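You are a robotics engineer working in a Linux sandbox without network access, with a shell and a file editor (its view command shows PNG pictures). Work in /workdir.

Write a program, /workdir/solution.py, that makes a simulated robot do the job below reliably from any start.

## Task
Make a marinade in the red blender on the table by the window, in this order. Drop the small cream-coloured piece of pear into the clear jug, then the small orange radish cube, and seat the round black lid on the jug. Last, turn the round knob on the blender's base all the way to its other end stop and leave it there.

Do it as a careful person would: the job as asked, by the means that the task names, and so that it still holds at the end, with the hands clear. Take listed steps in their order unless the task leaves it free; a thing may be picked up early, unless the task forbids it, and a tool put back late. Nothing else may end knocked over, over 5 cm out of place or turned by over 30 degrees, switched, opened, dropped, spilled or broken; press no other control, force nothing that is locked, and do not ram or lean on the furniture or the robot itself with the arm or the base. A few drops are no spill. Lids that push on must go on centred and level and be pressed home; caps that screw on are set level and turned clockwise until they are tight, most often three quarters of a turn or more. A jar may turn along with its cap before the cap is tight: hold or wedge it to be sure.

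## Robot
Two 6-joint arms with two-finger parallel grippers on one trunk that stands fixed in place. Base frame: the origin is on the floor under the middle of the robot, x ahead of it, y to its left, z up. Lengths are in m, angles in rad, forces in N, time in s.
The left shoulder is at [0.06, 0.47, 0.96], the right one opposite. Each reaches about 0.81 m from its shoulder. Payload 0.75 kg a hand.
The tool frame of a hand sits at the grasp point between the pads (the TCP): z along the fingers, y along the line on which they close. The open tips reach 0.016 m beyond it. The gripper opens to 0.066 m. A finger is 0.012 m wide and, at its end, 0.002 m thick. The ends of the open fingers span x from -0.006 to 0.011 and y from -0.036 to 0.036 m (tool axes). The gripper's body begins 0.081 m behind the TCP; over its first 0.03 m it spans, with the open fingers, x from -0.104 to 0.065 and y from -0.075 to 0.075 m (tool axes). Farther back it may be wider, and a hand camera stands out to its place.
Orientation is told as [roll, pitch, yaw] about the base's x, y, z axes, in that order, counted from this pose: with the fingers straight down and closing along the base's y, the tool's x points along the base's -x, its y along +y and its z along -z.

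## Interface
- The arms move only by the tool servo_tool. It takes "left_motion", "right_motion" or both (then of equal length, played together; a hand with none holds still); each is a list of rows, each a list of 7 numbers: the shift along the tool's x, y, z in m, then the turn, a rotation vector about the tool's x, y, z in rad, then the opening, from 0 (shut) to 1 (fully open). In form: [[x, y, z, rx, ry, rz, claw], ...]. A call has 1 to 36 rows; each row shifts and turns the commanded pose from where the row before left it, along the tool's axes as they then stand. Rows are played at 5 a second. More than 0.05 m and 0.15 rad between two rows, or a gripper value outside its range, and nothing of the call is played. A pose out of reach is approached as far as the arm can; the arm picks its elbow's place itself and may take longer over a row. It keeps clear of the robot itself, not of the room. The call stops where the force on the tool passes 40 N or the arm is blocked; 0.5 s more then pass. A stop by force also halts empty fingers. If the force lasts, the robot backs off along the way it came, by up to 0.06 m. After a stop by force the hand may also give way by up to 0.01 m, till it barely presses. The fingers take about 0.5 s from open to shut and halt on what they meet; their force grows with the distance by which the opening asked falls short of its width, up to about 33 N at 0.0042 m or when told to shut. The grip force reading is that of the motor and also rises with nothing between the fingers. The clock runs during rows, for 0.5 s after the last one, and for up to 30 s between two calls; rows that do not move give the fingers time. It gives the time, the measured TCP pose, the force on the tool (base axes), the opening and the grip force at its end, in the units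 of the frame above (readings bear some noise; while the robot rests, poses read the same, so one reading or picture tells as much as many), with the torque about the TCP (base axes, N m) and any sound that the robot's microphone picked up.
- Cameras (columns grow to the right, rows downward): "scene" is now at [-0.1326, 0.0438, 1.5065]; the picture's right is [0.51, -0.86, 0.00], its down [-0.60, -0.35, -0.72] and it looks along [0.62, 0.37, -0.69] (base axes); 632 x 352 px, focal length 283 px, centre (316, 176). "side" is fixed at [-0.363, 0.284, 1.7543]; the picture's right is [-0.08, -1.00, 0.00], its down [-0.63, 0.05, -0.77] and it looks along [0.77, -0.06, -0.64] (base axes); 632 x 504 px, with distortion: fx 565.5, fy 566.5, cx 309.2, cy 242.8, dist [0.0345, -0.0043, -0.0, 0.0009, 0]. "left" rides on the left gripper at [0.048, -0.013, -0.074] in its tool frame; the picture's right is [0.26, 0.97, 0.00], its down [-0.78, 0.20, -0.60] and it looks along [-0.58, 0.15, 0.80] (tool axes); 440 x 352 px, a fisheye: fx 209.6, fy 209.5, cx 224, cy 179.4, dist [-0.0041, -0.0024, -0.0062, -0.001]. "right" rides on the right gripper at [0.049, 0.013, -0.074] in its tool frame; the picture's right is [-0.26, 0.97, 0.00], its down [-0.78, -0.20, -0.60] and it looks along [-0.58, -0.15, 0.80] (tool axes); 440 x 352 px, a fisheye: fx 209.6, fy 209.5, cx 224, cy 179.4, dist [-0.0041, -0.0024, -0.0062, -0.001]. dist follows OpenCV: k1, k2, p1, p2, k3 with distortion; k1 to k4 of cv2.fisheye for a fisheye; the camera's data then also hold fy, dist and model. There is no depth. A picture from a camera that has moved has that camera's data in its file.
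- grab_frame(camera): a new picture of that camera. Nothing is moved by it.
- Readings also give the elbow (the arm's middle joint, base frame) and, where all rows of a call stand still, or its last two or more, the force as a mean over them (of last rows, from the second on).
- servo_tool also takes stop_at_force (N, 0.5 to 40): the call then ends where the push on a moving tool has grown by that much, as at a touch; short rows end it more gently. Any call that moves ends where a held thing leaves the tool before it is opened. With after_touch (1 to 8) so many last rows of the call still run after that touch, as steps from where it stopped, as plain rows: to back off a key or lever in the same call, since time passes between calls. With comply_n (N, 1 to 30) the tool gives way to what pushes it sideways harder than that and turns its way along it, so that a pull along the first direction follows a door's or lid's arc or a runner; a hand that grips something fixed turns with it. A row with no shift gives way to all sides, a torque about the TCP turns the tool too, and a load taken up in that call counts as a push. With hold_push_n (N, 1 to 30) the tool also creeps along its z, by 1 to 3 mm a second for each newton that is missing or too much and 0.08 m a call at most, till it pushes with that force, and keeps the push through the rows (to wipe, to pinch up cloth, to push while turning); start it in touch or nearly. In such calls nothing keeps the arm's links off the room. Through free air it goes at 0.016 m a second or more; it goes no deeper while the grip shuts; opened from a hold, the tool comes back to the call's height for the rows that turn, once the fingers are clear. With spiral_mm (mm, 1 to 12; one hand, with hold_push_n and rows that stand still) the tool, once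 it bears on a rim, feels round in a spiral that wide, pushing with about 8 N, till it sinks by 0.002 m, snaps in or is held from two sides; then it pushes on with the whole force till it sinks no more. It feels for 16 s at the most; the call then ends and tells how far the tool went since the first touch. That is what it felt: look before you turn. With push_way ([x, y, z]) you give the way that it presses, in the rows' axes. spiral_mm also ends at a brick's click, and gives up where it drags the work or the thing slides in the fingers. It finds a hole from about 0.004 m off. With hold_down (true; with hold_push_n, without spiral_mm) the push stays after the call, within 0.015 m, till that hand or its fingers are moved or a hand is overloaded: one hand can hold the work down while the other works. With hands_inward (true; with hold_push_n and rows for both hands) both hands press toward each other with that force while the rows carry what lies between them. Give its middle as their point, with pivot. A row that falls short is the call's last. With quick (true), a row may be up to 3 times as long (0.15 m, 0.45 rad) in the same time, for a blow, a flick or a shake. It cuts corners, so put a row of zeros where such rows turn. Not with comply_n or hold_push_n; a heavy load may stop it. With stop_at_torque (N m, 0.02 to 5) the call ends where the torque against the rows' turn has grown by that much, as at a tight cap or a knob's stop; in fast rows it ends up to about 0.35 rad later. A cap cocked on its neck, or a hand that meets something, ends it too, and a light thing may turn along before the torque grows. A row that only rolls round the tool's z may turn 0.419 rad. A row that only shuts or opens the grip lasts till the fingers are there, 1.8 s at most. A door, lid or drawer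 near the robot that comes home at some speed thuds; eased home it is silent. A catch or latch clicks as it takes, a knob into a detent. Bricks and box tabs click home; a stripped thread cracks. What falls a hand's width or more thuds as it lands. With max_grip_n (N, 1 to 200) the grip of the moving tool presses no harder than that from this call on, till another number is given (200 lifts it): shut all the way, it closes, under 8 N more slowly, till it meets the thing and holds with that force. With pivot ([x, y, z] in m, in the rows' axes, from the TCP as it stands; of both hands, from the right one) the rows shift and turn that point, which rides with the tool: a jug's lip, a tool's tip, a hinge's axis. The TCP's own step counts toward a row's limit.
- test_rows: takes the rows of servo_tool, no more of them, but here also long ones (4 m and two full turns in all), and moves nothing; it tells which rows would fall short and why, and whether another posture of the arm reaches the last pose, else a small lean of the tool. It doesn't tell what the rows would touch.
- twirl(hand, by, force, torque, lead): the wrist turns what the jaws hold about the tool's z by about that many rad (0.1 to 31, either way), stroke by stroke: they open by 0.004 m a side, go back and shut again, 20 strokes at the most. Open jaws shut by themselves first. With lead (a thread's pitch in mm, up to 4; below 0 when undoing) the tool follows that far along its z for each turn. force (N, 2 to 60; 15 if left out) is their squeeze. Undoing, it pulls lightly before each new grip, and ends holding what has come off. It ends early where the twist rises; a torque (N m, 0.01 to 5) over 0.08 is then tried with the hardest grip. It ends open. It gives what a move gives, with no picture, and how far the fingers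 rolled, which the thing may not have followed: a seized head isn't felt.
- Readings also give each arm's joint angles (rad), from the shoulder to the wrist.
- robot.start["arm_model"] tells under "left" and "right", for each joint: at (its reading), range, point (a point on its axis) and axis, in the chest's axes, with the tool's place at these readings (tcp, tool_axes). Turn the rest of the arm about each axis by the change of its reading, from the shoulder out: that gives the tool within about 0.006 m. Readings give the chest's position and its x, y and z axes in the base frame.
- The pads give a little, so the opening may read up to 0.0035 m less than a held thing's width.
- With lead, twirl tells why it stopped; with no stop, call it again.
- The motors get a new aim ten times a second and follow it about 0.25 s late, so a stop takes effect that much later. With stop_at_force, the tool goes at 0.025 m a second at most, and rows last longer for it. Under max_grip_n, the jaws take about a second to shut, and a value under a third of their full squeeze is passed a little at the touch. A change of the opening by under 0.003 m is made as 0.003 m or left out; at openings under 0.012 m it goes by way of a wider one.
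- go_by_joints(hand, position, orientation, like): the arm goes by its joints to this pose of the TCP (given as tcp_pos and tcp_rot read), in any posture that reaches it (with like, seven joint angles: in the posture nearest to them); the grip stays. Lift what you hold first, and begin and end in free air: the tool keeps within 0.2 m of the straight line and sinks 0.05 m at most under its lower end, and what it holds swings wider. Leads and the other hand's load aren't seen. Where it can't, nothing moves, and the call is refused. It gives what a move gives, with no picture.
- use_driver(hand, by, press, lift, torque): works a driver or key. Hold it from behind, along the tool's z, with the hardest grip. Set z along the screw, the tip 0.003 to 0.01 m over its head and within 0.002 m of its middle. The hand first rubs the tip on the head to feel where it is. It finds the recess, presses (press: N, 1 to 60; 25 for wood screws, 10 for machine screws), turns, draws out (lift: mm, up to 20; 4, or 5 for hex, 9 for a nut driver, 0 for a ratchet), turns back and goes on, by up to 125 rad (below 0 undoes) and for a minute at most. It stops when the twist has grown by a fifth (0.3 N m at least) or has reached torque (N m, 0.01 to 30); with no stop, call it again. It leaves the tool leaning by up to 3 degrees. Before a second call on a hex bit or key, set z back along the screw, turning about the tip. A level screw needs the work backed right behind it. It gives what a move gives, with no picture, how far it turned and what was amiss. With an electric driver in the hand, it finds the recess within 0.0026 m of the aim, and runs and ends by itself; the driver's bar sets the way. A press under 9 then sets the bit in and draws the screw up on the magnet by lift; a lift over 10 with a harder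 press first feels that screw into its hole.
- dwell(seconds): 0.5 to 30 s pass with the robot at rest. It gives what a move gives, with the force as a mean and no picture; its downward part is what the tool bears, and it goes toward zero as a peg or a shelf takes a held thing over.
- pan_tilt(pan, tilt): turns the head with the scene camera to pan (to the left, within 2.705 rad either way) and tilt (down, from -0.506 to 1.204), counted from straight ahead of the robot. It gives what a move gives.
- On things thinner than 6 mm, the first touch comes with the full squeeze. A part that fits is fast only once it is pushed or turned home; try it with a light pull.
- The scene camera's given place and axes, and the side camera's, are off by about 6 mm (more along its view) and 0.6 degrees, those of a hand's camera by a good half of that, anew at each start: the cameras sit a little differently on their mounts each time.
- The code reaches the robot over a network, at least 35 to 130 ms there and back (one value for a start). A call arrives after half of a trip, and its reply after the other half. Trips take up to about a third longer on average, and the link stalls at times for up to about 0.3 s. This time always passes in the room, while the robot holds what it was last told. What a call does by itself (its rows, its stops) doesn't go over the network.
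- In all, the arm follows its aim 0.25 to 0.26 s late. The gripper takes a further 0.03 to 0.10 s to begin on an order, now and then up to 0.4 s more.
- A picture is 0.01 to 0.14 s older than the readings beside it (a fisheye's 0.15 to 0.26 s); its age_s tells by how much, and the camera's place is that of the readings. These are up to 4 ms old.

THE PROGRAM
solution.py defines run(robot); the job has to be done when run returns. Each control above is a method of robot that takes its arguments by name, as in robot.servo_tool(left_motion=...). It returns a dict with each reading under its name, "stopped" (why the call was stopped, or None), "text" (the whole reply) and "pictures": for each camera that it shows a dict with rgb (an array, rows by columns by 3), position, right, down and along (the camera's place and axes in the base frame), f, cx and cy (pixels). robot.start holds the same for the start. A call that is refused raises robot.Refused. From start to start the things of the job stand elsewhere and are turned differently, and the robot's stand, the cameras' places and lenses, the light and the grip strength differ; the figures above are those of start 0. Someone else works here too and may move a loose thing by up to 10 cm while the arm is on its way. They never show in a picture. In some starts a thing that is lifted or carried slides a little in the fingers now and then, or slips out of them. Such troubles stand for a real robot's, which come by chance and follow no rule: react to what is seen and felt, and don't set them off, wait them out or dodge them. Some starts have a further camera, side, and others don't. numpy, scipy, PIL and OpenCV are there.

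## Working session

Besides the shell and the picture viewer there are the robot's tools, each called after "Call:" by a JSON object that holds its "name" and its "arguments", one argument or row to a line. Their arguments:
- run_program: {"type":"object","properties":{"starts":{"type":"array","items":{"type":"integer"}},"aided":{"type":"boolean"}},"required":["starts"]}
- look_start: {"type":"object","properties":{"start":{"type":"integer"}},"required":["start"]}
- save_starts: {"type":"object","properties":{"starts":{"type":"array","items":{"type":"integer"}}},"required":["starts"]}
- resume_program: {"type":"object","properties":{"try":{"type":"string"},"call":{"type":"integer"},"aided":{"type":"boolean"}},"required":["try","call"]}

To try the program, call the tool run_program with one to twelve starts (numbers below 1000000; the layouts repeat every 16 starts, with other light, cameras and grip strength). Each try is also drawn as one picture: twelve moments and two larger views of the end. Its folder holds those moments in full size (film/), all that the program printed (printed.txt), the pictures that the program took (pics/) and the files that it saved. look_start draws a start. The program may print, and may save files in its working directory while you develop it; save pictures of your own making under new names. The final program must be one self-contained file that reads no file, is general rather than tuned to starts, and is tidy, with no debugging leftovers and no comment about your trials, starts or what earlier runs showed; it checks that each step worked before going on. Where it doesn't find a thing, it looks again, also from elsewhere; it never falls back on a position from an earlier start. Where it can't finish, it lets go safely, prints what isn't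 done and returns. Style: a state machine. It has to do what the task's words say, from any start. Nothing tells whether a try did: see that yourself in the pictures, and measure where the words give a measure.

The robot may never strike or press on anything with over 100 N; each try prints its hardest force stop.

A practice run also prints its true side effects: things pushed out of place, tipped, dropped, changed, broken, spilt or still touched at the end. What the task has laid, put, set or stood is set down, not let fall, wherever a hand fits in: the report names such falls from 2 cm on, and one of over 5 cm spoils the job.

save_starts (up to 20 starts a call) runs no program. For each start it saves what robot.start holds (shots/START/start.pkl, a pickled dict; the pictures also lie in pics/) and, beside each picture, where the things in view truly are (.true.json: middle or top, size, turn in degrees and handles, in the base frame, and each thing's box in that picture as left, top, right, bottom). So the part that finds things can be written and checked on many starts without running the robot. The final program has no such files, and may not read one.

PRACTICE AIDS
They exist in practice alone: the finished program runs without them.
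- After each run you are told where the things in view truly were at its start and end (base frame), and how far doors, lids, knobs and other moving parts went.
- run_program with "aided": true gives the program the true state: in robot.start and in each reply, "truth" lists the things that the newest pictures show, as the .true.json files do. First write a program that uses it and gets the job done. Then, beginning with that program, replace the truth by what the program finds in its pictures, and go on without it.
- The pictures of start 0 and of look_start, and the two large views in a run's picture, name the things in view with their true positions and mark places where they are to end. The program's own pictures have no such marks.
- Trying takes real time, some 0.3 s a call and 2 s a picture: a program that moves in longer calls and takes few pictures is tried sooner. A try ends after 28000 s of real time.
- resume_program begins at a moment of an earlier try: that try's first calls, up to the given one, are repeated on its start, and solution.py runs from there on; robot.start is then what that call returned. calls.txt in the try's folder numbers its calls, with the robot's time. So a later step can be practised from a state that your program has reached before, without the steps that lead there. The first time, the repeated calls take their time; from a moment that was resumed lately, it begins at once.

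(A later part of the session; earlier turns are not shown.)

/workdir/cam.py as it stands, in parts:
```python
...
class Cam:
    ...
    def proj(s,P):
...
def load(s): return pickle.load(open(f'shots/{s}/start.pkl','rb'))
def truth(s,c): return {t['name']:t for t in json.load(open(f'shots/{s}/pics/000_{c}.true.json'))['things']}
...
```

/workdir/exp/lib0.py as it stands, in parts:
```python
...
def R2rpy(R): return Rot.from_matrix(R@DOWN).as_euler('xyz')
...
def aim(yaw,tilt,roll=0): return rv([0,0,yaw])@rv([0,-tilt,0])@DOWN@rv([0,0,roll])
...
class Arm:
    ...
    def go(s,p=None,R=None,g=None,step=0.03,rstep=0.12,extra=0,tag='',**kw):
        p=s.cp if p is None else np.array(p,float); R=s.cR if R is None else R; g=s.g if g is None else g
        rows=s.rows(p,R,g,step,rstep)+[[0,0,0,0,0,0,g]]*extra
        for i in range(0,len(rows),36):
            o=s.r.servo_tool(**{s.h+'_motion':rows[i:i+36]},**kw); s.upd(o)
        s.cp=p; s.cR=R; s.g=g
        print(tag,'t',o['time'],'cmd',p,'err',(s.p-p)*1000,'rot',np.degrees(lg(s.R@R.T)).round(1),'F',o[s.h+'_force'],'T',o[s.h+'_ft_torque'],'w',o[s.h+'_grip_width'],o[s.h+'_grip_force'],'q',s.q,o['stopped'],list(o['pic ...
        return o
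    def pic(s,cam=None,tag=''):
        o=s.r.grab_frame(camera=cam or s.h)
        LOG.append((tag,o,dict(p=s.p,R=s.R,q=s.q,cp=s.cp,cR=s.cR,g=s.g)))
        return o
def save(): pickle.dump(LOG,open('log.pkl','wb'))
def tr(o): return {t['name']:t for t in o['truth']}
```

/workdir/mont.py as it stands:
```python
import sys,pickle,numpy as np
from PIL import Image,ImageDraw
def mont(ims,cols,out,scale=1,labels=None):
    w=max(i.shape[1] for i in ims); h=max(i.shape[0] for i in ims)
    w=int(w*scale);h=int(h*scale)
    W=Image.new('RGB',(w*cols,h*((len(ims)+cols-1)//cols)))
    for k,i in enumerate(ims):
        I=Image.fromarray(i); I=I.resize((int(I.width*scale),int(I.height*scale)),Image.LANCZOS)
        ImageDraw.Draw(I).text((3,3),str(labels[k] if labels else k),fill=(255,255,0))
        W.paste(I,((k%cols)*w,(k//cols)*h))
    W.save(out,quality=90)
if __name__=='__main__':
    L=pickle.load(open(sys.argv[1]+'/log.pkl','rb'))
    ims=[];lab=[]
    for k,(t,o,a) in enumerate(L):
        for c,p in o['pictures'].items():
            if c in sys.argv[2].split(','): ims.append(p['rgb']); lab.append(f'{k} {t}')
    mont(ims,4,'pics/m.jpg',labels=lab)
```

View /workdir/pics/m.jpg

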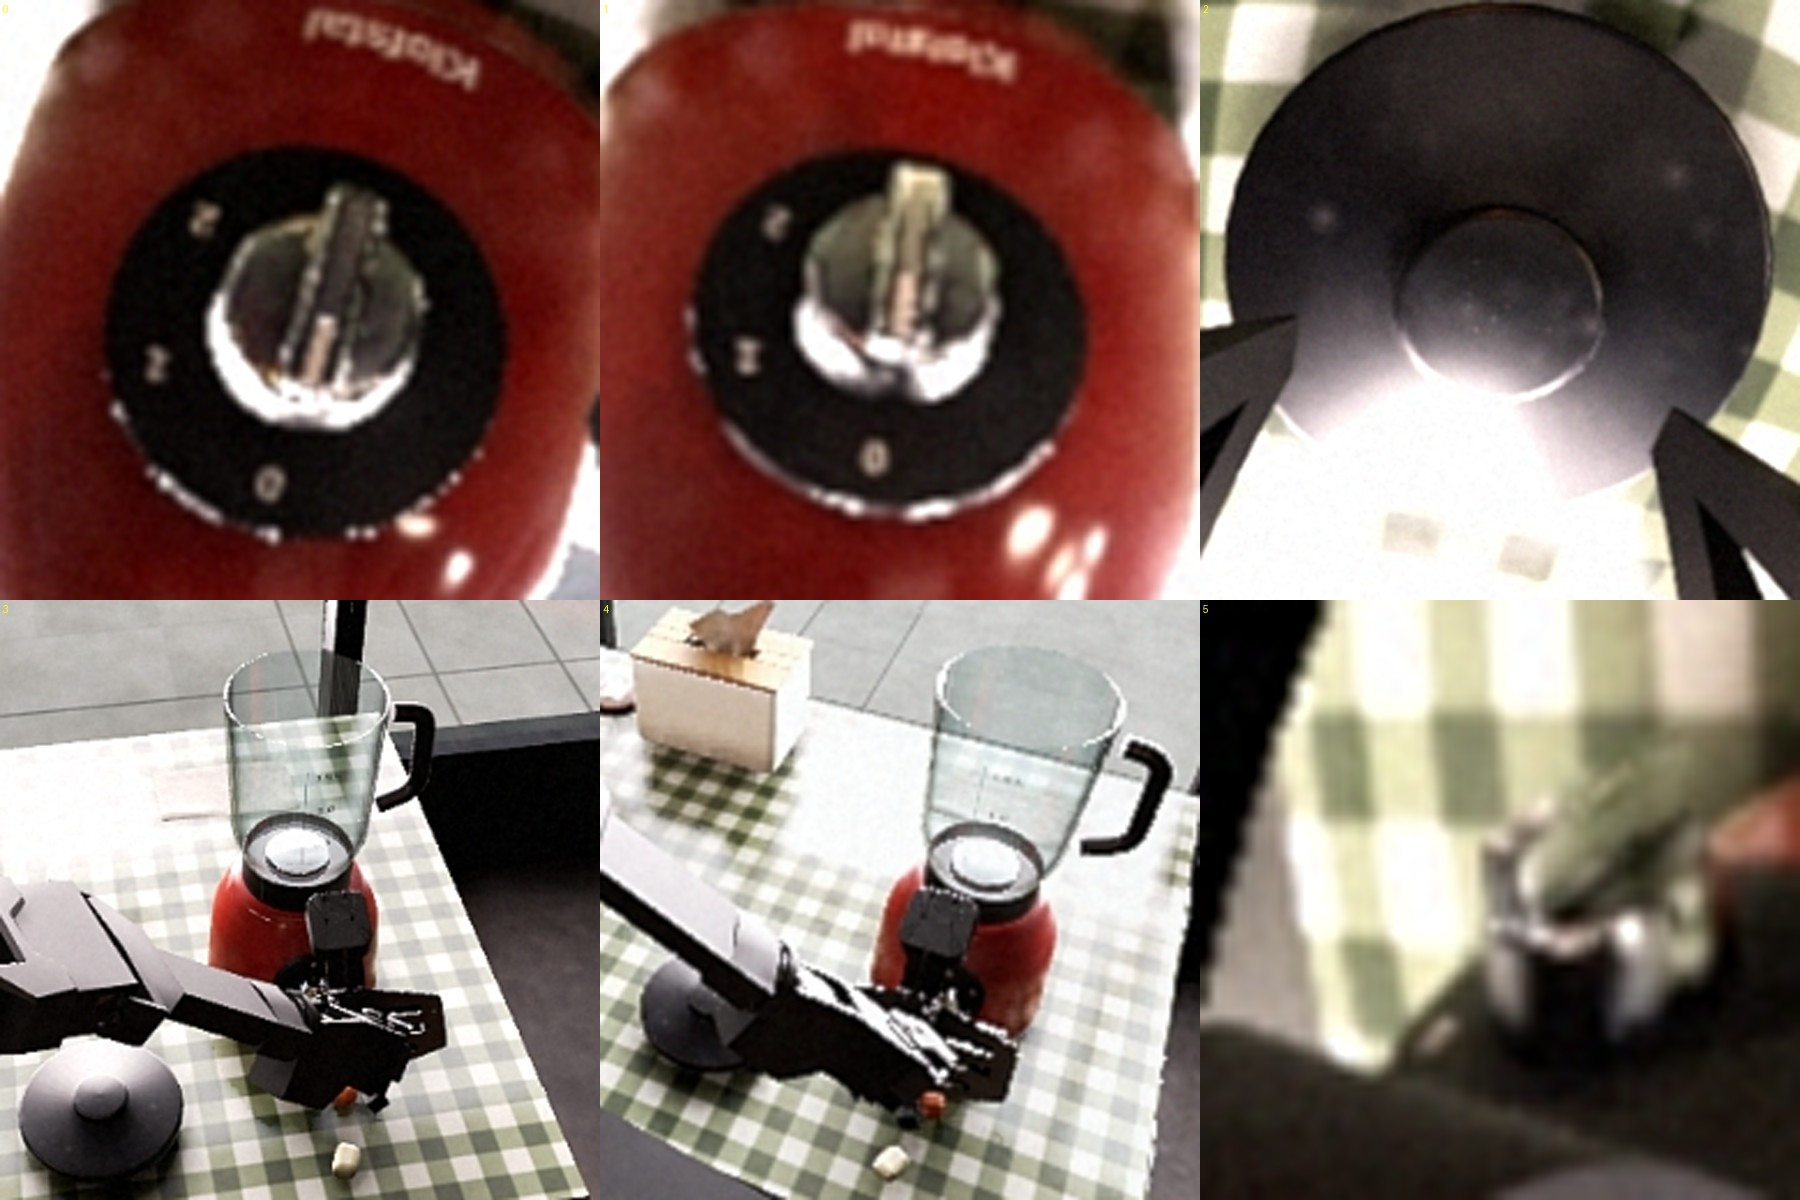

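```bash
cd /workdir; cat > cloth0.py <<'E'
from cam import *
from scipy.spatial.transform import Rotation as Rot
np.set_printoptions(precision=4,suppress=True,linewidth=200)
def spectrum(c,cen):
    res=0.004; n=200
    g=(np.arange(n)-n/2)*res
    X,Y=np.meshgrid(cen[0]+g,cen[1]+g,indexing='ij')
    uv=c.proj(np.stack([X,Y,np.full_like(X,0.75)],-1)).astype(np.float32)
    im=cv2.remap(c.rgb,uv[...,0],uv[...,1],cv2.INTER_CUBIC).astype(np.float32)
    I=np.log(im[...,2]+20); I-=cv2.GaussianBlur(I,(0,0),5); I/=np.sqrt(cv2.GaussianBlur(I*I,(0,0),6))+0.03
    F=np.abs(np.fft.fft2(I*np.outer(np.hanning(n),np.hanning(n)),(2048,2048)))
    f=np.fft.fftfreq(2048,res); FX,FY=np.meshgrid(f,f,indexing='ij'); r=np.hypot(FX,FY); F[(r<12)|(r>35)]=0
    out=[]
    for k in range(2):
        i=np.unravel_index(F.argmax(),F.shape); a=np.arctan2(FY[i],FX[i]); out+=[1/r[i],np.degrees(a)%180]
        F[np.abs(np.sin(np.arctan2(FY,FX)-a))<0.5]=0
    return np.array(out)
for s in range(20):
    d=load(s); T=truth(s,'scene'); cen=(np.array(T['blender lid']['centre'])+T['blender jug']['centre'])/2
    print(s,spectrum(Cam(d['pictures']['scene']),cen),spectrum(Cam(d['pictures']['side']),cen),T['blender jug']['yaw']%90)
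E
python3 cloth0.py
```

```text
0 [ 0.046   6.1269  0.046  96.4468] [ 0.0469 94.9271  0.0469  4.9271] 5.0
1 [  0.0459 175.1831   0.0464  86.0995] [  0.0466 175.1009   0.0472  85.0446] 85.0
2 [  0.0473  87.022    0.0473 176.6918] [  0.0465  87.0727   0.0473 176.6918] 87.0
3 [  0.0827 179.4213   0.0463  90.6474] [  0.0463 179.3526   0.0473  89.3377] 89.0
4 [  0.0469  84.7462   0.046  173.2338] [  0.0465  83.1572   0.0457 172.9542] 83.0
5 [ 0.0472 97.289   0.0473  6.3036] [ 0.0468 96.2317  0.046   6.7662] 7.0
6 [  0.0465  42.4705   0.047  132.2073] [  0.047   42.2073   0.0467 132.6909] 43.0
7 [  0.0463 179.6763   0.0468  90.9821] [  0.0471  89.3415   0.0465 179.3489] 0.0
8 [ 0.0473 96.6325  0.0473  6.961 ] [ 0.0467 96.8817  0.047   6.5945] 7.0
9 [ 0.0468 96.2317  0.0461  4.844 ] [ 0.0466 95.5485  0.0463  5.8395] 6.0
10 [  0.046  178.0694   0.0463  89.6763] [  0.0465  88.3727   0.0465 178.0475] 88.0
11 [  0.0473 177.3524   0.0463  88.0585] [  0.0468 177.7094   0.047   87.6962] 88.0
12 [ 0.0461  5.1652  0.0469 95.5802] [ 0.0468 96.2317  0.0463  5.8395] 6.0
13 [  0.045  179.6852   0.0463  90.    ] [  0.0471  89.3415   0.0471 179.3415] 89.0
14 [ 0.0471  1.646   0.0465 91.9525] [ 0.0471 91.646   0.0468  1.6366] 2.0
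15 [  0.0464  85.7756   0.0472 175.0446] [  0.0469  85.3999   0.0469 175.3999] 85.0
16 [ 0.0465  6.1964  0.0462 96.4831] [ 0.0471 95.6122  0.0469  5.5802] 5.0
17 [  0.0462  85.7994   0.0464 175.452 ] [  0.0464 174.8056   0.0464  85.7756] 85.0
18 [  0.0473  86.6918   0.0467 176.0773] [  0.0473  87.3524   0.0473 176.6918] 87.0
19 [  0.0465 179.6745   0.0468  90.6548] [ 0.0471 89.6707  0.0468  0.    ] 89.0
```

```bash
cd /workdir; cat > cloth.py <<'E'
from cam import *
import copy
from scipy.spatial.transform import Rotation as Rot
np.set_printoptions(precision=4,suppress=True,linewidth=200)
TZ=0.75; PER=0.0467
def rv(v): return Rot.from_rotvec(v).as_matrix()
def lg(R): return Rot.from_matrix(R).as_rotvec()
def wrap(a): return (a+np.pi)%(2*np.pi)-np.pi
class Cloth:
    def __init__(s,ang,org): s.ang=ang; s.org=np.array([org[0],org[1],TZ]); s.E=rv([0,0,ang])[:,:2]
    def phases(s,c,valid,cen,half=11,N=9):
        k0=np.round((np.array([cen[0],cen[1],TZ])-s.org)@s.E/PER)
        g=np.arange(-half*N,half*N+1)/N
        U,V=np.meshgrid(k0[0]+g,k0[1]+g,indexing='ij')
        X=s.org+np.stack([U,V],-1)*PER@s.E.T
        uv=c.proj(X).astype(np.float32)
        d=X-c.p; r=np.linalg.norm(d,axis=-1)
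        foot=r*r/(c.p[2]-TZ)/c.f[0]
        I=cv2.remap(c.gray,uv[...,0],uv[...,1],cv2.INTER_LINEAR)
        M=cv2.remap(valid,uv[...,0],uv[...,1],cv2.INTER_LINEAR)>0.99
        M=(M&((d@c.R[:,2])>0.1*r)&(foot<PER/4)).astype(np.float32)
        box=lambda a:cv2.blur(a.astype(np.float32),(N,N))
        cov=box(M)
        H=(I-box(I*M)/(cov+1e-6))*M
        sd=np.sqrt(box(H*H)+1e-6)
        D=[(box(H*np.cos(2*np.pi*W))-1j*box(H*np.sin(2*np.pi*W))) for W in (U,V)]
        D=np.stack(D,-1)
        q=np.abs(D)/(sd[...,None]+1.5)
        ok=(cov>0.97)&(q.min(-1)>0.27)&((q**2).sum(-1)>0.27)
        st=N//3; sl=(slice(None,None,st),slice(None,None,st))
        return X[sl],-np.angle(-D[sl])*-1,ok[sl],foot[sl]
    def jac(s,c,X):
        d=X-c.p
        A=s.E.T-(d@s.E/d[...,2:3])[...,None]*np.array([0,0,1.])
        return np.concatenate([np.cross(d[...,None,:],A),A],-1)
    def fit(s,c,valid,cen,sig=(0.07,0.012),verbose=False,coarse=3,fix=False):
        c=copy.copy(c); p0=c.p.copy(); R0=c.R.copy(); K=PER/(2*np.pi)
        c.gray=cv2.GaussianBlur(c.rgb[...,[0,2]].astype(np.float32).mean(-1),(0,0),0.8)
        W0=np.diag([1/sig[0]**2]*3+[1/sig[1]**2]*3)
        for it in range(coarse+5):
            X,ph,ok,foot=s.phases(c,valid,cen)
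            if ok.sum()<15: return None
            J=s.jac(c,X); sg=np.hypot(0.0007,0.4*foot)
            if it<coarse:
                Js=[];rs=[];ss=[]
                for a,b in(((slice(2,None),),(slice(None,-2),)),((slice(None),slice(2,None)),(slice(None),slice(None,-2)))):
                    m=ok[a]&ok[b]; Js.append((J[a]-J[b])[m]); rs.append(wrap(ph[a]-ph[b])[m]*K); ss.append(sg[a][m])
                J=np.concatenate(Js); r=np.concatenate(rs); sg=np.concatenate(ss)
            else:
                J=J[ok]; sg=sg[ok]
                m=np.angle((np.exp(1j*ph[ok])/sg[:,None]).sum(0)) if it==coarse else 0
                r=(wrap(ph[ok]-m)+m)*K
            x0=np.r_[lg(c.R@R0.T),c.p-p0]; x=np.zeros(6)
            if it==coarse: x[3:5]=s.E[:2]@m*K
            for k in range(6):
                e=np.linalg.norm(r-J@x,axis=-1)/sg
                w=1/(1+(e/max(1,1.5*np.median(e)))**2)**2/sg**2/9
                Hh=np.einsum('n,nij,nik->jk',w,J,J)+W0
                x=np.linalg.solve(Hh,np.einsum('n,nij,ni->j',w,J,r)-W0@x0)
            c.R=rv(x[:3])@c.R; c.p=c.p+x[3:]
            if verbose: print(it,ok.sum(),np.median(e),np.degrees(x[:3]),x[3:]*1000)
        c.n=ok.sum(); c.e=np.median(e); c.inl=(e<2).mean(); c.sd=np.sqrt(np.diag(np.linalg.inv(Hh)))
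        return c
def validmask(c):
    im=c.rgb.astype(np.float32)
    v=(im[...,1]>25)&(im[...,0]<1.35*im[...,1]+10)
    return cv2.erode(v.astype(np.uint8),np.ones((3,3),np.uint8)).astype(np.float32)
def make_cloth(c,ang,cen):
    cl=Cloth(ang,cen); v=validmask(c)
    f=cl.fit(c,v,cen,sig=(0.02,0.05))
    # keep yaw and xy of the camera: move the cloth instead
    w=lg(f.R@c.R.T)[2]; Rz=rv([0,0,-w])
    cl2=Cloth(ang-w,c.p+Rz@(cl.org-f.p))
    g=copy.copy(f); g.R=Rz@f.R; g.p=np.r_[c.p[:2],f.p[2]]
    return cl2,g
if __name__=='__main__':
  for s in range(20):
    d=load(s); T=truth(s,'scene'); cen=(np.array(T['blender lid']['centre'])+T['blender jug']['centre'])/2
    c=Cam(d['pictures']['scene'])
    cl,g=make_cloth(c,np.radians(T['blender jug']['yaw']+90),cen)
    print(s,'scene',g.n,round(g.e,2),np.degrees(lg(g.R@c.R.T)).round(2),((g.p-c.p)*1000).round(1),round(np.degrees(cl.ang),2))
    for n in ['side','left','right']:
        c=Cam(d['pictures'][n]); g=cl.fit(c,validmask(c),cen,sig=(0.07,0.03))
        if g is not None:
            x=''
            if n!='side':
                tcp=np.array(d[n+'_tcp_pos']); x=((g.p+g.R@c.R.T@(tcp-c.p)-tcp)*1000).round(1)
            print('     ',n,g.n,round(g.e,2),round(g.inl,2),np.degrees(lg(g.R@c.R.T)).round(2),((g.p-c.p)*1000).round(1),'tcp',x,(g.sd*1000).round(1))
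E
time python3 cloth.py
```

```text
0 scene 995 0.33 [ 0.29 -0.23 -0.  ] [0.  0.  0.6] 5.79
      side 673 0.5 0.89 [-0.54  0.2   0.61] [-3.2 -0.9 -3.9] tcp  [2.3 2.2 1.6 1.9 3.5 2.4]
      left 727 0.34 0.9 [ 0.07 -2.13  4.21] [-5.8 -0.8 -6.7] tcp [-4.1  2.8 -5. ] [1.9 3.9 0.9 1.9 1.1 0.7]
      right 163 0.24 0.83 [ 0.16 -2.46  1.54] [ 3.2 -1.7  1.8] tcp [ 6.7 -0.1  3.9] [15.8 15.2 12.9 12.4  7.6 10.6]
1 scene 1124 0.21 [-0.39 -0.53 -0.  ] [ 0.   0.  -5.2] -4.34
      side 1087 0.27 0.88 [-0.06 -0.1   0.44] [ 1.5  6.6 -5.3] tcp  [1.8 1.4 0.8 1.5 2.4 1.7]
      left 1001 0.25 0.94 [ 1.59 -0.55 -1.66] [-4.1 11.9 -1.4] tcp [-3.  12.6 -0.5] [1.4 2.3 0.8 1.1 0.8 0.8]
      right 259 0.18 0.88 [-3.52 -3.52  2.84] [ 6.1 11.8 -4.8] tcp [11.3  9.9 -0.8] [6.7 9.3 4.4 5.6 2.7 5.2]
2 scene 1373 0.21 [0.11 0.43 0.  ] [ 0.   0.  -6.6] -3.39
      side 698 0.3 0.9 [ 0.06  0.27 -0.13] [-0.7  4.9  1.6] tcp  [1.6 1.4 1.3 1.1 2.4 2.3]
      left 1075 0.32 0.91 [2.04 1.57 3.79] [4.7 0.5 0. ] tcp [ 1.6  6.1 -0.7] [1.5 2.1 0.8 1.  0.9 0.8]
      right 217 0.24 0.84 [-2.75  0.27  1.55] [ 6.2  5.7 -3.1] tcp [ 6.2  3.4 -2.6] [10.8 11.5  7.8  8.   4.7  7.1]
3 scene 448 0.34 [ 0.1   0.35 -0.  ] [ 0.   0.  -0.1] -0.54
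      side 1502 0.26 0.92 [-0.29  0.05 -0.06] [-2.8  9.  -8.1] tcp  [1.1 1.1 0.6 1.6 1.  1.8]
      left 531 0.33 0.91 [-0.89 -0.92 -1.19] [-11.1   7.7   0.1] tcp [-9.7  5.5  0.7] [2.4 4.6 1.2 2.2 1.5 1.1]
      right 202 0.32 0.82 [ 4.44  2.31 -2.65] [-4.5 10.5  5.8] tcp [-8.1 14.3  3. ] [9.7 9.5 7.1 6.9 4.2 6.9]
4 scene 1171 0.28 [-0.09  0.13 -0.  ] [ 0.   0.  -7.7] -6.06
      side 1060 0.36 0.9 [ 0.12 -0.17  0.82] [-11.1  -3.7  -2.1] tcp  [1.9 1.4 0.9 1.4 2.9 1.7]
      left 475 0.66 0.82 [ 5.86 -1.61  0.94] [-20.7  -3.8  -0.8] tcp [-19.    4.4   2.4] [4.3 3.6 1.9 1.7 2.6 1.3]
      right 218 0.31 0.82 [ 1.89 -0.98  3.18] [-8.9  1.2  0.2] tcp [-7.   6.4  0.6] [10.5  9.5  7.5  7.   5.   6.5]
5 scene 1080 0.28 [-0.36  0.73  0.  ] [ 0.   0.  -7.1] 6.45
      side 1545 0.29 0.92 [ 0.17 -0.3  -0.22] [-1.1  3.2 -8.3] tcp  [1.  1.  0.6 1.4 0.8 1.7]
      left 1070 0.34 0.93 [ 1.74  2.6  -4.32] [-0.6 -3.4  0.5] tcp [-3.  -4.5 -1.1] [1.5 1.8 0.8 0.9 0.9 0.6]
      right 207 0.21 0.87 [ 0.14 -1.06 -1.46] [-1.2 -4.5 -0.4] tcp [-0.2 -5.6  0.5] [10.2  8.7  7.   6.4  4.9  7. ]
6 scene 518 0.4 [-0.19  0.12  0.  ] [0.  0.  5.1] -47.77
      side 1111 0.3 0.89 [ 0.29  0.24 -0.44] [ 0.5 -7.4 -9.1] tcp  [2.6 2.6 0.7 3.1 2.8 2.2]
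      left 131 2.34 0.47 [-3.52 -2.51  1.11] [-18.  -20.4   4.1] tcp [-15.  -24.    5.5] [12.1 14.9 10.5  9.7  8.2  8.5]
      right 488 0.39 0.87 [-0.58 -0.27  0.43] [4.2 1.6 0.6] tcp [4.7 1.2 1. ] [3.9 2.6 2.5 1.6 2.7 1.7]
7 scene 1189 0.22 [ 0.08 -0.07  0.  ] [  0.   0. -10.] -0.19
      side 658 0.38 0.92 [-0.04 -0.11  0.48] [-11.    5.2  -3. ] tcp  [2.3 2.  1.6 2.3 2.3 1.6]
      left 1013 0.28 0.95 [-2.39 -2.06 -2.79] [-15.2  12.5  -3.4] tcp [-12.    7.1  -2.1] [1.6 2.6 0.9 1.3 1.  0.9]
      right 298 0.22 0.83 [-2.72 -0.2  -0.39] [-7.7 12.4 -0.2] tcp [-7.6  8.5  0.7] [6.5 8.2 5.5 5.7 3.1 5.1]
8 scene 1267 0.37 [-0.11  0.09  0.  ] [ 0.   0.  -5.4] 6.77
      side 1569 0.22 0.91 [ 0.1  -0.05  0.01] [-15.2   2.2  -9.5] tcp  [1.  1.1 0.5 1.6 1.  1.4]
      left 1095 0.31 0.93 [-0.91  0.65 -0.91] [-8.4 -1.2 -9. ] tcp [-9.  -3.2 -9.8] [1.3 2.  0.7 1.  0.8 0.4]
      right 234 0.43 0.87 [ 5.09 -1.79  0.09] [-12.3  -0.1   4.2] tcp [-10.    6.6   4.8] [9.9 9.7 7.9 8.1 4.2 8.4]
9 scene 372 0.44 [-0.43  0.38  0.  ] [ 0.   0.  -0.1] 5.44
      side 1493 0.29 0.92 [ 0.11 -0.1  -0.17] [-9.3  0.4 -3.7] tcp  [0.9 1.  0.5 1.5 0.7 1.5]
      left 993 0.29 0.96 [-0.88 -0.8   0.65] [-10.4  -3.9   1.6] tcp [-9.5 -4.5  2. ] [1.4 2.4 0.8 1.2 0.9 0.8]
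      right 183 0.68 0.85 [-1.99 -0.84  0.57] [-1.  -2.7 -3.3] tcp [ 0.3 -4.8 -2.1] [13.6 12.6  9.8  9.5  6.1  9.7]
10 scene 876 0.25 [-0.15 -0.17 -0.  ] [ 0.   0.  -4.6] -1.71
      side 1606 0.24 0.88 [0.27 0.2  0.15] [-6.5 14.5 -8.1] tcp  [0.9 1.  0.6 1.8 0.7 1.9]
      left 890 0.37 0.91 [-2.6  -0.09  0.25] [-14.4   6.3   4.9] tcp [-14.3   3.1   4.5] [1.8 2.9 0.9 1.4 1.1 1. ]
      right 216 0.29 0.84 [-3.07 -0.46  1.23] [-4.9  7.1  2.3] tcp [-4.   4.2  3.5] [ 9.3 11.1  7.5  7.9  4.1  7. ]
11 scene 1478 0.3 [-0.01  0.65  0.  ] [0.  0.  7.2] -2.52
      side 1505 0.25 0.92 [ 0.1   0.17 -0.22] [-2.1 -2.1 -8.9] tcp  [1.9 2.9 0.4 4.1 2.6 1. ]
      left 1292 0.37 0.93 [-3.92  2.03 -2.79] [ 2.   7.1 -4.1] tcp [-0.3 -0.4 -6.4] [1.3 1.4 0.6 0.7 0.8 0.5]
      right 278 0.26 0.83 [ 3.31 -2.42  0.99] [-4.7 -2.2 -8.8] tcp [-1.4  3.  -7.3] [6.5 9.1 6.1 6.6 2.8 4.9]
12 scene 880 0.18 [-0.13 -0.17  0.  ] [ 0.   0.  -3.4] 5.4
      side 1613 0.25 0.94 [ 0.04  0.44 -0.59] [  4.4 -11.4  -7.2] tcp  [1.6 1.9 0.6 2.7 2.5 1.4]
      left 790 0.25 0.89 [-1.15  1.12 -1.86] [ 6.  -8.7 -4.7] tcp [  5.  -11.7  -5.9] [1.6 3.3 0.9 1.6 0.9 1. ]
      right 133 2.86 0.37 [-0.26  5.3   5.24] [28.2 56.6 12.8] tcp [22.2 60.5  8.7] [16.3 13.8 14.  14.2  8.9 15.7]
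13 scene 830 0.21 [ 0.61 -0.08 -0.  ] [ 0.   0.  -2.1] -0.22
      side 1596 0.29 0.91 [-0.09 -0.14  0.27] [ 7.6  4.4 -6. ] tcp  [1.1 1.2 0.5 1.7 1.  1.8]
      left 820 0.44 0.9 [-0.8   4.18 -4.41] [ 3.9  5.7 -4.8] tcp [-0.8  1.2 -8.2] [2.1 2.8 1.  1.4 1.3 0.8]
      right 190 0.28 0.82 [0.99 0.42 4.83] [1.2 3.  5.8] tcp [1.6 8.4 5.2] [11.7 10.7  8.6  8.4  5.1  8.1]
14 scene 1254 0.24 [0.5  0.32 0.  ] [ 0.   0.  -3.4] 1.32
      side 1594 0.29 0.92 [ 0.1 -0.2 -0.4] [ -5.7   2.4 -10.9] tcp  [1.  1.1 0.6 1.6 1.  1.7]
      left 910 0.35 0.93 [ 2.34 -0.4  -0.91] [ 4.  -9.5  0.5] tcp [ 4.8 -7.2  1.5] [1.8 2.3 0.9 1.1 1.1 0.7]
      right 168 0.25 0.83 [ 0.01  1.76 -0.41] [ 5.5 -5.4 -7.5] tcp [ 3.1 -5.8 -9. ] [14.9 13.8 11.1 10.3  7.   9.7]
15 scene 1456 0.15 [-0.64  0.42 -0.  ] [ 0.   0.  -2.7] 265.88
      side 1563 0.25 0.92 [-0.22  0.    0.54] [ -0.7   5.5 -11.1] tcp  [1.4 1.6 0.6 2.4 1.9 1.8]
      left 145 3.49 0.26 [  0.94   9.23 -10.84] [-20.5 -32.6  75.5] tcp [-31.2 -39.2  69. ] [17.6 18.3 15.2 18.1 10.  18. ]
      right 1317 0.31 0.92 [0.19 0.46 1.44] [ 3.9  8.1 -2.5] tcp [ 3.7  9.6 -2.9] [1.6 1.  0.7 0.5 0.9 0.7]
16 scene 807 0.34 [ 0.21 -0.21 -0.  ] [ 0.   0.  -4.7] 5.72
      side 1305 0.22 0.89 [-0.06 -0.06 -0.02] [-1.7 11.2 -7.5] tcp  [0.9 1.  0.6 1.4 0.6 1.7]
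      left 973 0.36 0.93 [ 0.04 -1.46  4.32] [-10.7   8.2  -5. ] tcp [-9.9 11.8 -3.7] [1.7 2.4 0.8 1.2 1.  0.6]
      right 173 0.32 0.83 [-0.13 -1.57  1.07] [ 1.5  6.  -5.5] tcp [ 3.7  6.8 -4.1] [15.9 15.1 13.  12.3  7.4 10.5]
17 scene 1486 0.18 [-0.05 -0.18 -0.  ] [0.  0.  1.2] -4.53
      side 1013 0.36 0.84 [-0.25 -0.26  0.05] [-2.1  1.9 -2.3] tcp  [1.8 1.5 0.9 1.4 2.4 2. ]
      left 1167 0.32 0.89 [ 1.72 -0.73 -1.39] [-0.4  8.2 -1.9] tcp [ 0.9  9.3 -0.8] [1.5 2.1 0.8 1.  0.9 0.8]
      right 315 0.19 0.88 [-3.44 -3.08  2.82] [-7.9  7.3  4.9] tcp [-3.4  5.5  8.3] [5.5 7.7 4.2 5.  2.4 4.4]
18 scene 1028 0.23 [-0.1   0.16  0.  ] [ 0.   0.  -5.9] -3.62
      side 351 0.42 0.9 [ 0.22  0.22 -0.27] [ 1.7  2.5 -5.8] tcp  [3.5 2.8 2.6 3.  4.8 3.6]
      left 934 0.34 0.86 [1.58 1.45 3.14] [-4.6 -4.1 -0.7] tcp [-7.3  0.5 -1.4] [1.6 3.1 0.9 1.5 1.  0.8]
      right 257 0.26 0.83 [-2.58  0.09  1.62] [-8.5  4.1 -2.8] tcp [-8.2  2.1 -2.2] [9.  9.8 6.9 7.  4.1 5.9]
19 scene 1217 0.17 [ 0.13 -0.04 -0.  ] [ 0.   0.  -7.8] -0.16
      side 1200 0.37 0.9 [0.2  0.06 0.02] [-12.8  -6.2  -3.1] tcp  [1.7 1.4 0.8 1.9 3.  2. ]
      left 872 0.37 0.92 [-1.16 -0.76 -0.53] [-15.    2.4  -4.2] tcp [-13.9   0.4  -3.8] [2.2 2.5 1.1 1.2 1.3 0.9]
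      right 214 0.33 0.81 [ 4.    2.71 -1.85] [2.3 5.9 0.3] tcp [-1.7  9.7 -2.7] [9.9 9.2 7.2 6.9 4.2 6.9]
real	0m10.112s
user	0m10.130s
sys	0m0.156s
```

```bash
cd /workdir; sed -i 's/PER=0.0467/PER=0.04697/' cloth.py; cat > an1.py <<'E'
from cloth import *
import sys
L=pickle.load(open(sys.argv[1]+'/log.pkl','rb')); s=int(sys.argv[1].split('start')[1].split('_')[0])
d=load(s); T=truth(s,'scene'); cen=(np.array(T['blender lid']['centre'])+T['blender jug']['centre'])/2
cl,g=make_cloth(Cam(d['pictures']['scene']),np.radians(T['blender jug']['yaw']+90),cen)
for k,(t,o,a) in enumerate(L):
    for n,p in o['pictures'].items():
        c=Cam(p); g=cl.fit(c,validmask(c),cen,sig=(0.07,0.015))
        if g is None: print(k,'none'); continue
        w=lg(g.R@c.R.T)
        print(k,n,t,g.n,round(g.e,2),round(g.inl,2),'w',np.degrees(w).round(1),'tool',np.degrees(a['R'].T@w).round(1),'tcp',((g.p+g.R@c.R.T@(a['p']-c.p)-a['p'])*1000).round(1),'q',a['q'][[0,1,3,4,5,6]].round(2))
E
python3 an1.py runs/002_start0
```

```text
0 left  728 0.34 0.9 w [ 0.1 -2.1  4.2] tool [-0.  -2.1 -4.2] tcp [-1.9  5.1 -2.2] q [ 0.   -0.34  1.59  0.    1.9  -0.  ]
1 left  514 0.4 0.9 w [-0.5 -2.   4.3] tool [ 0.5 -2.  -4.3] tcp [-2.5  7.4  4.6] q [ 0.23 -0.19  1.96 -0.    1.36  0.24]
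2 left  346 0.34 0.95 w [-0.9 -1.9  4.3] tool [ 0.8 -1.8 -4.3] tcp [-0.7  5.3  3.3] q [ 0.42  0.02  2.09 -0.01  1.03  0.43]
3 left  213 0.39 0.9 w [-1.  -1.9  4.1] tool [ 1.  -1.9 -4.1] tcp [-0.3  1.8  2.8] q [ 0.42  0.18  2.17 -0.01  0.79  0.43]
4 left  422 0.36 0.92 w [-0.8 -2.   4.1] tool [ 0.9 -1.9 -4.2] tcp [-0.4  2.1 -8.9] q [ 0.43 -0.02  2.02 -0.01  1.18  0.44]
5 left  375 0.29 0.9 w [-1.9 -1.2  4.4] tool [ 1.9 -1.1 -4.4] tcp [1.5 7.  0.1] q [ 0.97  0.22  1.67 -0.01  1.27  0.98]
6 left  129 0.66 0.88 w [-1.9 -1.   4.1] tool [ 1.8 -1.  -4.1] tcp [-1.4 -2.   4.4] q [ 0.98  0.36  1.8  -0.01  0.98  0.98]
7 left  59 1.48 0.63 w [-2.8  0.4  4.2] tool [-0.   0.6 -5. ] tcp [-8.4 -5.9 -0.9] q [ 1.13  0.3   1.97 -0.8   0.8   1.68]
8 left  85 0.46 0.78 w [-4.5  1.2  2.5] tool [ 1.4  1.3 -5. ] tcp [-7.   2.  -1.9] q [ 1.13  0.36  2.   -1.18  0.78  2.02]
9 scene  617 0.41 0.9 w [ 0.3 -0.2 -0. ] tool [-0.2 -0.2  0.2] tcp [2.6 3.2 7.5] q [ 1.13  0.36  2.   -1.18  0.78  2.02]
10 side  666 0.54 0.88 w [-0.5  0.2  0.7] tool [-0.1  0.2 -0.8] tcp [-6.4 -0.3  1.3] q [ 1.13  0.36  2.   -1.18  0.78  2.02]
11 left  218 0.46 0.87 w [-2.7 -2.3  3.3] tool [ 1.6 -2.1 -4. ] tcp [ 0.9 -1.6 -2.8] q [ 1.08  0.17  1.81 -0.32  1.07  1.21]
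12 left  877 0.29 0.87 w [-1.7 -2.2  4.1] tool [ 1.7 -2.2 -4.1] tcp [-2.   2.2 -7.2] q [ 0.8   0.24  0.76 -0.01  2.14  0.79]
13 left  905 0.29 0.88 w [-1.6 -1.6  4.2] tool [ 1.5 -1.5 -4.3] tcp [-4.   4.7 -0.5] q [ 0.77  0.33  0.62 -0.01  2.2   0.77]
14 left  839 0.32 0.88 w [-1.4 -1.6  4.2] tool [ 1.5 -1.5 -4.3] tcp [-0.9  2.9  6.4] q [ 0.77  0.24  0.99 -0.01  1.95  0.77]
15 scene  969 0.32 0.94 w [ 0.3 -0.2 -0. ] tool [-0.3 -0.2  0. ] tcp [1.5 1.9 7.7] q [ 0.77  0.24  0.99 -0.01  1.95  0.77]
16 side  685 0.43 0.93 w [-0.5  0.2  0.7] tool [ 0.5  0.2 -0.6] tcp [-5.8  1.7  0.7] q [ 0.77  0.24  0.99 -0.01  1.95  0.77]
```

```bash
cd /workdir
cat > exp/kin.py <<'E'
L1,L2,L3,BEND=0.3059,0.30,0.1997,0.1961
SH={'left':np.array([0.06,0.47,0.96]),'right':np.array([0.06,-0.47,0.96])}
TOOL=np.array([[0,0,1.],[0,1,0],[-1,0,0]])
def Rx(a): return rv([a,0,0])
def Ry(a): return rv([0,a,0])
def Rz(a): return rv([0,0,a])
def fk(h,q):
    F=Rz(q[0])@Ry(q[1]+q[2]-np.pi/2); e=SH[h]+Rz(q[0])@Ry(q[1]+BEND)@[0,0,L1]; w=e+F[:,0]*L2
    R=F@Rx(q[3])@Ry(q[4])@Rx(q[5])@TOOL
    return w+R[:,2]*L3,R,e,w
def ik(h,p,R,sg=1):
    w=p-R[:,2]*L3-SH[h]; d=np.linalg.norm(w); c=(d*d-L1*L1-L2*L2)/(2*L1*L2)
    if abs(c)>1: return None
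    b=np.arccos(c); a=np.arctan2(np.hypot(w[0],w[1]),w[2])-np.arctan2(L2*np.sin(b),L1+L2*c)
    q=[np.arctan2(w[1],w[0]),a-BEND,b+BEND]
    M=(Rz(q[0])@Ry(q[1]+q[2]-np.pi/2)).T@R@TOOL.T
    return np.array(q+[np.arctan2(sg*M[1,0],-sg*M[2,0]),sg*np.arccos(np.clip(M[0,0],-1,1)),np.arctan2(sg*M[0,1],sg*M[0,2])])
def myq(h,q):
    s=-1 if h=='left' else 1
    return np.array([s*q[0],q[1],q[3],s*q[4],q[5],s*q[6]])
E
cat > exp/e2.py <<'E'
def az(h,p): d=np.array(p)-SH[h]; return np.arctan2(d[1],d[0])
def run(robot):
    A=Arm(robot,'left'); B=Arm(robot,'right')
    T=tr(robot.start); lid=np.array(T['blender lid']['centre']); j=T['blender jug']; y=np.radians(j['yaw'])
    jug=np.array(j['centre'])-0.025*np.array([np.cos(y),np.sin(y),0]); jug[2]=1.105
    tilt=np.radians(50)
    R=aim(az('left',lid),tilt); P=np.r_[lid[:2],0.797]-0.005*np.array([np.cos(az('left',lid)),np.sin(az('left',lid)),0])
    A.go(P+[0,0,0.12],R); A.pic()
    A.go(P+[0,0,0.04],R); A.pic()
    A.go(P+[0,0,0.015],R); A.pic()
    o=A.go(P+[0,0,-0.03],R,stop_at_force=5,tag='touch'); print(o['text'][:300]); A.pic()
    A.cp=A.p.copy()
    o=A.go(extra=1,tag='stay')
    A.go(g=0,extra=3,tag='grip'); A.pic(); A.pic('side')
    A.go(A.cp+[0,0,0.1]); A.pic(); print(tr(A.pic('scene'))['blender lid'])
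    A.go(np.r_[A.cp[:2],1.17]); A.pic()
    R=aim(az('left',jug),tilt); P=jug+[0,0,0.09]
    A.go(P,R); A.pic(); print(tr(A.pic('scene'))['blender lid']); A.pic('side')
    Rb=aim(az('right',jug),1.1,np.pi*0)
    u=np.array([np.cos(az('right',jug)),np.sin(az('right',jug)),0])
    B.go(jug-u*0.16+[0,0,0.0],aim(az('right',jug),1.2)); B.pic()
    B.go(jug-u*0.13+[0,0,0.04],aim(az('right',jug),1.0)); B.pic()
    B.go(jug-u*0.13+[0,0,-0.12],aim(az('right',jug),0.9)); B.pic()
    B.go(jug-u*0.13+[0,0,0.02],aim(az('right',jug),1.0)); B.pic()
    A.go(jug+[0,0,0.06]); A.pic(); B.pic(); print(tr(A.pic('scene'))['blender lid']); A.pic('side')
    save()
E
cat exp/lib0.py exp/kin.py exp/e2.py > solution.py; python3 -c "
exec(open('solution.py').read())
q=myq('left',[ 1.131, 0.36,0.,2.004,-1.178,0.784,2.019]); p,R,e,w=fk('left',q); print(p,R2rpy(R),q,ik('left',p,R))
"
```

```text
[0.3621 0.1339 0.8674] [ 0.0018 -0.8035  0.001 ] [-1.131  0.36   2.004  1.178  0.784 -2.019] [-1.131  0.36   2.004  1.178  0.784 -2.019]
```

Call:
{"name": "run_program", "arguments": {
  "starts": [2],
  "aided": true
}}

```text
start 2: the program ran to its end; ended at 26 s after 34 calls; force stops 0; side effects: blender lid is still touched; picture: runs/003_start2/film.png
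truly, at the start (base frame, m): pear piece middle [0.294, 0.178, 0.759], turned -164.0 degrees; blender jug middle [0.515, 0.08, 1.003], turned -93.0 degrees; radish cube middle [0.352, 0.074, 0.76], turned 13.0 degrees; blender lid middle [0.493, 0.302, 0.769], turned -160.0 degrees; blender speed dial middle [0.424, 0.11, 0.835], turned to 0.0 degrees (shut 0.0, open 120.0)
truly, at the end (base frame, m): pear piece middle [0.294, 0.178, 0.759], turned -164.0 degrees; blender jug middle [0.515, 0.08, 1.003], turned -93.0 degrees; radish cube middle [0.352, 0.074, 0.76], turned 13.0 degrees; blender lid middle [0.525, 0.103, 1.125], turned -174.0 degrees; blender speed dial middle [0.424, 0.11, 0.835], turned to 0.0 degrees (shut 0.0, open 120.0); blender drive middle [0.517, 0.105, 0.896], turned to 0.0 degrees (shut 0.0, open 180.0); blender middle [0.517, 0.105, 0.825], turned -93.0 degrees
truly, parts that move: blender speed dial turns from 0 (shut) to 120 (open) degrees: 0 at the start, 0 to 0 on the way, 0 at the end; blender drive turns from 0 (shut) to 180 (open) degrees: 0 at the start, 0 to 0 on the way, 0 at the end
0.1 -0.2  0. ] rot [ 0.6 -0.3 -0.6] F [0.8, -2.1, -3.0] T [0.04, -0.45, 0.07] w 0.066 0.2 q [ 0.372  0.461  0.     2.269  0.002 -0.461 -0.017] None []
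grip t 9.5 cmd [0.4885 0.3035 0.7993] err [-0.2  0.7 -0.3] rot [ 0.7  0.1 -0.3] F [3.5, -0.2, 0.5] T [0.26, -0.13, -0.09] w 0.0496 32.5 q [ 0.37   0.457  0.     2.269  0.007 -0.452 -0.019] None []
 t 11.1 cmd [0.4885 0.3035 0.8993] err [ -4.7   2.3 -14. ] rot [0.8 2.  0.1] F [-0.4, -0.4, -11.8] T [-0.06, -0.32, -0.03] w 0.0496 33.4 q [ 0.37   0.171  0.     2.257  0.012 -0.12  -0.012] None []
{'name': 'blender lid', 'centre': [0.486, 0.301, 0.857], 'size': [0.148, 0.144, 0.039], 'yaw': -158.0, 'tilt': 2, 'foot_top_z': [0.834, 0.879], 'handles': [[0.486, 0.301, 0.87]]}
 t 13.9 cmd [0.4885 0.3035 1.17  ] err [  3.    0.1 -14.1] rot [0.9 1.9 0.4] F [2.0, 0.9, -8.6] T [-0.09, -0.33, -0.01] w 0.0496 33.6 q [ 0.372 -0.147  0.     1.637 -0.01   0.813  0.009] None []
 t 15.9 cmd [0.5163 0.105  1.195 ] err [-1.0084  3.1343 -2.5   ] rot [0.8 0.3 0.3] F [-15.1, 13.0, -14.3] T [-0.14, -0.35, 0.03] w 0.0496 33.4 q [ 0.674  0.298  0.     0.953 -0.01   1.03   0.002] None []
{'name': 'blender lid', 'centre': [0.52, 0.107, 1.163], 'size': [0.148, 0.144, 0.039], 'yaw': -174.0, 'tilt': 1, 'foot_top_z': [1.143, 1.184], 'handles': [[0.52, 0.107, 1.177]]}
 t 20.1 cmd [ 0.4168 -0.0204  1.105 ] err [-0.745  -3.7381 -6.6   ] rot [-1.1  0.3 -0.4] F [-9.7, -12.5, -2.2] T [-0.31, 0.18, -0.03] w 0.066 0.1 q [ 0.901  0.122  0.     1.705 -0.084  0.133  0.077] None []
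 t 21.4 cmd [0.4355 0.0031 1.145 ] err [-1.1944 -1.437  -5.5   ] rot [-1.  -0.3 -0.2] F [-10.3, -16.5, -9.5] T [0.31, -0.13, 0.04] w 0.066 0.1 q [ 0.904  0.264  0.     1.257 -0.024  0.634  0.012] None []
 t 23.2 cmd [0.4355 0.0031 0.985 ] err [-0.1944  0.563   3.    ] rot [-0.4 -0.4  0.3] F [1.2, 3.4, 5.8] T [-0.29, 0.17, 0.03] w 0.066 0.1 q [ 0.902  0.38   0.     1.545 -0.012  0.318  0.002] None []
 t 24.9 cmd [0.4355 0.0031 1.125 ] err [  2.9056   3.663  -30.3   ] rot [-2.7  1.6  0.1] F [0.3, 0.7, -8.5] T [0.21, -0.2, -0.02] w 0.066 0.1 q [ 0.901  0.305  0.     1.321 -0.007  0.569 -0.002] None []
 t 26.0 cmd [0.5163 0.105  1.165 ] err [  4.4916  -2.1657 -10.6   ] rot [1.3 1.  0.2] F [15.5, -11.8, 10.2] T [0.14, 0.19, -0.02] w 0.0496 33.0 q [ 0.675  0.3    0.     1.077 -0.009  0.922  0.002] None []
{'name': 'blender lid', 'centre': [0.525, 0.103, 1.125], 'size': [0.148, 0.144, 0.039], 'yaw': -174.0, 'tilt': 1, 'foot_top_z': [1.104, 1.145], 'handles': [[0.524, 0.102, 1.138]]}
```

```bash
cd /workdir; head -12 runs/003_start2/printed.txt | cut -c1-260; python3 mont.py runs/003_start2 left,right; python3 an1.py runs/003_start2
```

```text
 t 3.0 cmd [0.4883 0.3038 0.917 ] err [-0.4386  2.3914  3.9   ] rot [0.3 0.1 0. ] F [0.9, 0.2, 5.9] T [0.15, 0.26, -0.01] w 0.066 0.1 q [ 0.367  0.087  0.     2.231  0.024 -0.045 -0.031] None []
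 t 4.2 cmd [0.4883 0.3038 0.837 ] err [1.6614 0.1914 4.7   ] rot [ 0.3 -0.1  0.2] F [2.3, -1.3, 6.0] T [0.08, 0.36, 0.01] w 0.066 0.1 q [ 0.372  0.321  0.     2.271  0.021 -0.321 -0.023] None []
 t 5.1 cmd [0.4883 0.3038 0.812 ] err [1.3614 0.2914 4.1   ] rot [ 0.3 -0.   0.2] F [1.8, -1.0, 5.6] T [0.1, 0.36, 0.02] w 0.066 0.0 q [ 0.372  0.403  0.     2.271  0.019 -0.403 -0.019] None []
touch t 6.9 cmd [0.4883 0.3038 0.767 ] err [ 0.1614 -0.3086 32.3   ] rot [ 0.6 -0.4 -0.5] F [1.6, -0.5, -3.1] T [0.06, -0.42, 0.06] w 0.066 0.0 q [ 0.372  0.461  0.     2.269  0.005 -0.461 -0.017] stopped in row 2 (left hand): the force on the tool changed by 
time: 6.9
left_tcp_pos: [0.4885, 0.3035, 0.7993]
left_tcp_rot: [0.018, -0.875, -0.393]
left_force: [1.6, -0.5, -3.1]
left_ft_torque: [0.06, -0.42, 0.06]
left_grip_width: 0.066
left_grip_force: 0.0
left_joint angles: [0.372, 0.461, 0.0, 2.269, 0.005, -0.461, -0.017]
0 left  394 0.56 0.85 w [-0.6  2.3  1.4] tool [-0.2  1.9 -2. ] tcp [ 3.7  4.9 -0.5] q [ 0.37  0.09  2.23  0.02 -0.04 -0.03]
1 left  182 0.68 0.86 w [-0.9  2.1  1.1] tool [ 0.2  1.6 -1.9] tcp [5.8 1.8 0.4] q [ 0.37  0.32  2.27  0.02 -0.32 -0.02]
2 left  91 0.56 0.89 w [-1.1  2.   0.9] tool [ 0.4  1.4 -1.9] tcp [6.  1.4 0. ] q [ 0.37  0.4   2.27  0.02 -0.4  -0.02]
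3 none
4 none
5 side  495 0.29 0.85 w [ 0.1  0.3 -0.2] tool [0.2 0.3 0.1] tcp [-7.   6.2  2.7] q [ 0.37  0.46  2.27  0.01 -0.45 -0.02]
6 left  27 0.45 0.93 w [-1.   2.   0.9] tool [ 0.4  1.5 -1.8] tcp [ 3.1  2.3 -4.1] q [ 0.37  0.17  2.26  0.01 -0.12 -0.01]
7 scene  1113 0.23 0.97 w [0.1 0.4 0. ] tool [ 0.   0.4 -0. ] tcp [-4.6  1.2 -6.3] q [ 0.37  0.17  2.26  0.01 -0.12 -0.01]
8 none
9 none
10 scene  1514 0.18 0.98 w [0.1 0.5 0. ] tool [ 0.1  0.4 -0.1] tcp [-2.   0.6 -7.1] q [ 0.67  0.3   0.95 -0.01  1.03  0.  ]
11 side  768 0.25 0.9 w [ 0.   0.3 -0.1] tool [0.2 0.2 0. ] tcp [-5.   5.3  1.3] q [ 0.67  0.3   0.95 -0.01  1.03  0.  ]
12 right  386 0.2 0.97 w [-2.7 -2.7  1.5] tool [ 0.1  0.4 -4.1] tcp [ 2.3  9.3 -1.2] q [ 0.9   0.12  1.7  -0.08  0.13  0.08]
13 right  664 0.27 0.94 w [-2.4 -3.   1.2] tool [ 1.1 -0.  -3.9] tcp [ 3.5  9.4 -0.7] q [ 0.9   0.26  1.26 -0.02  0.63  0.01]
14 right  657 0.26 0.96 w [-2.4 -2.9  2.2] tool [ 0.6  0.1 -4.3] tcp [ 2.  11.8  4.9] q [ 0.9   0.38  1.54 -0.01  0.32  0.  ]
15 right  717 0.21 0.96 w [-2.6 -3.   1.5] tool [ 1.1  0.2 -4.1] tcp [ 3.  10.9 -6.6] q [ 0.9   0.3   1.32 -0.01  0.57 -0.  ]
16 none
17 right  727 0.21 0.94 w [-2.5 -3.   1.5] tool [ 1.1  0.1 -4. ] tcp [ 2.9 10.8 -0.8] q [ 0.9   0.3   1.32 -0.01  0.57 -0.  ]
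18 scene  1471 0.18 0.97 w [0.1 0.4 0. ] tool [ 0.1  0.4 -0.2] tcp [-2.4  0.7 -6.9] q [ 0.68  0.3   1.08 -0.01  0.92  0.  ]
19 side  777 0.27 0.9 w [ 0.1  0.3 -0.1] tool [0.2 0.2 0. ] tcp [-5.3  5.3  1.5] q [ 0.68  0.3   1.08 -0.01  0.92  0.  ]
```

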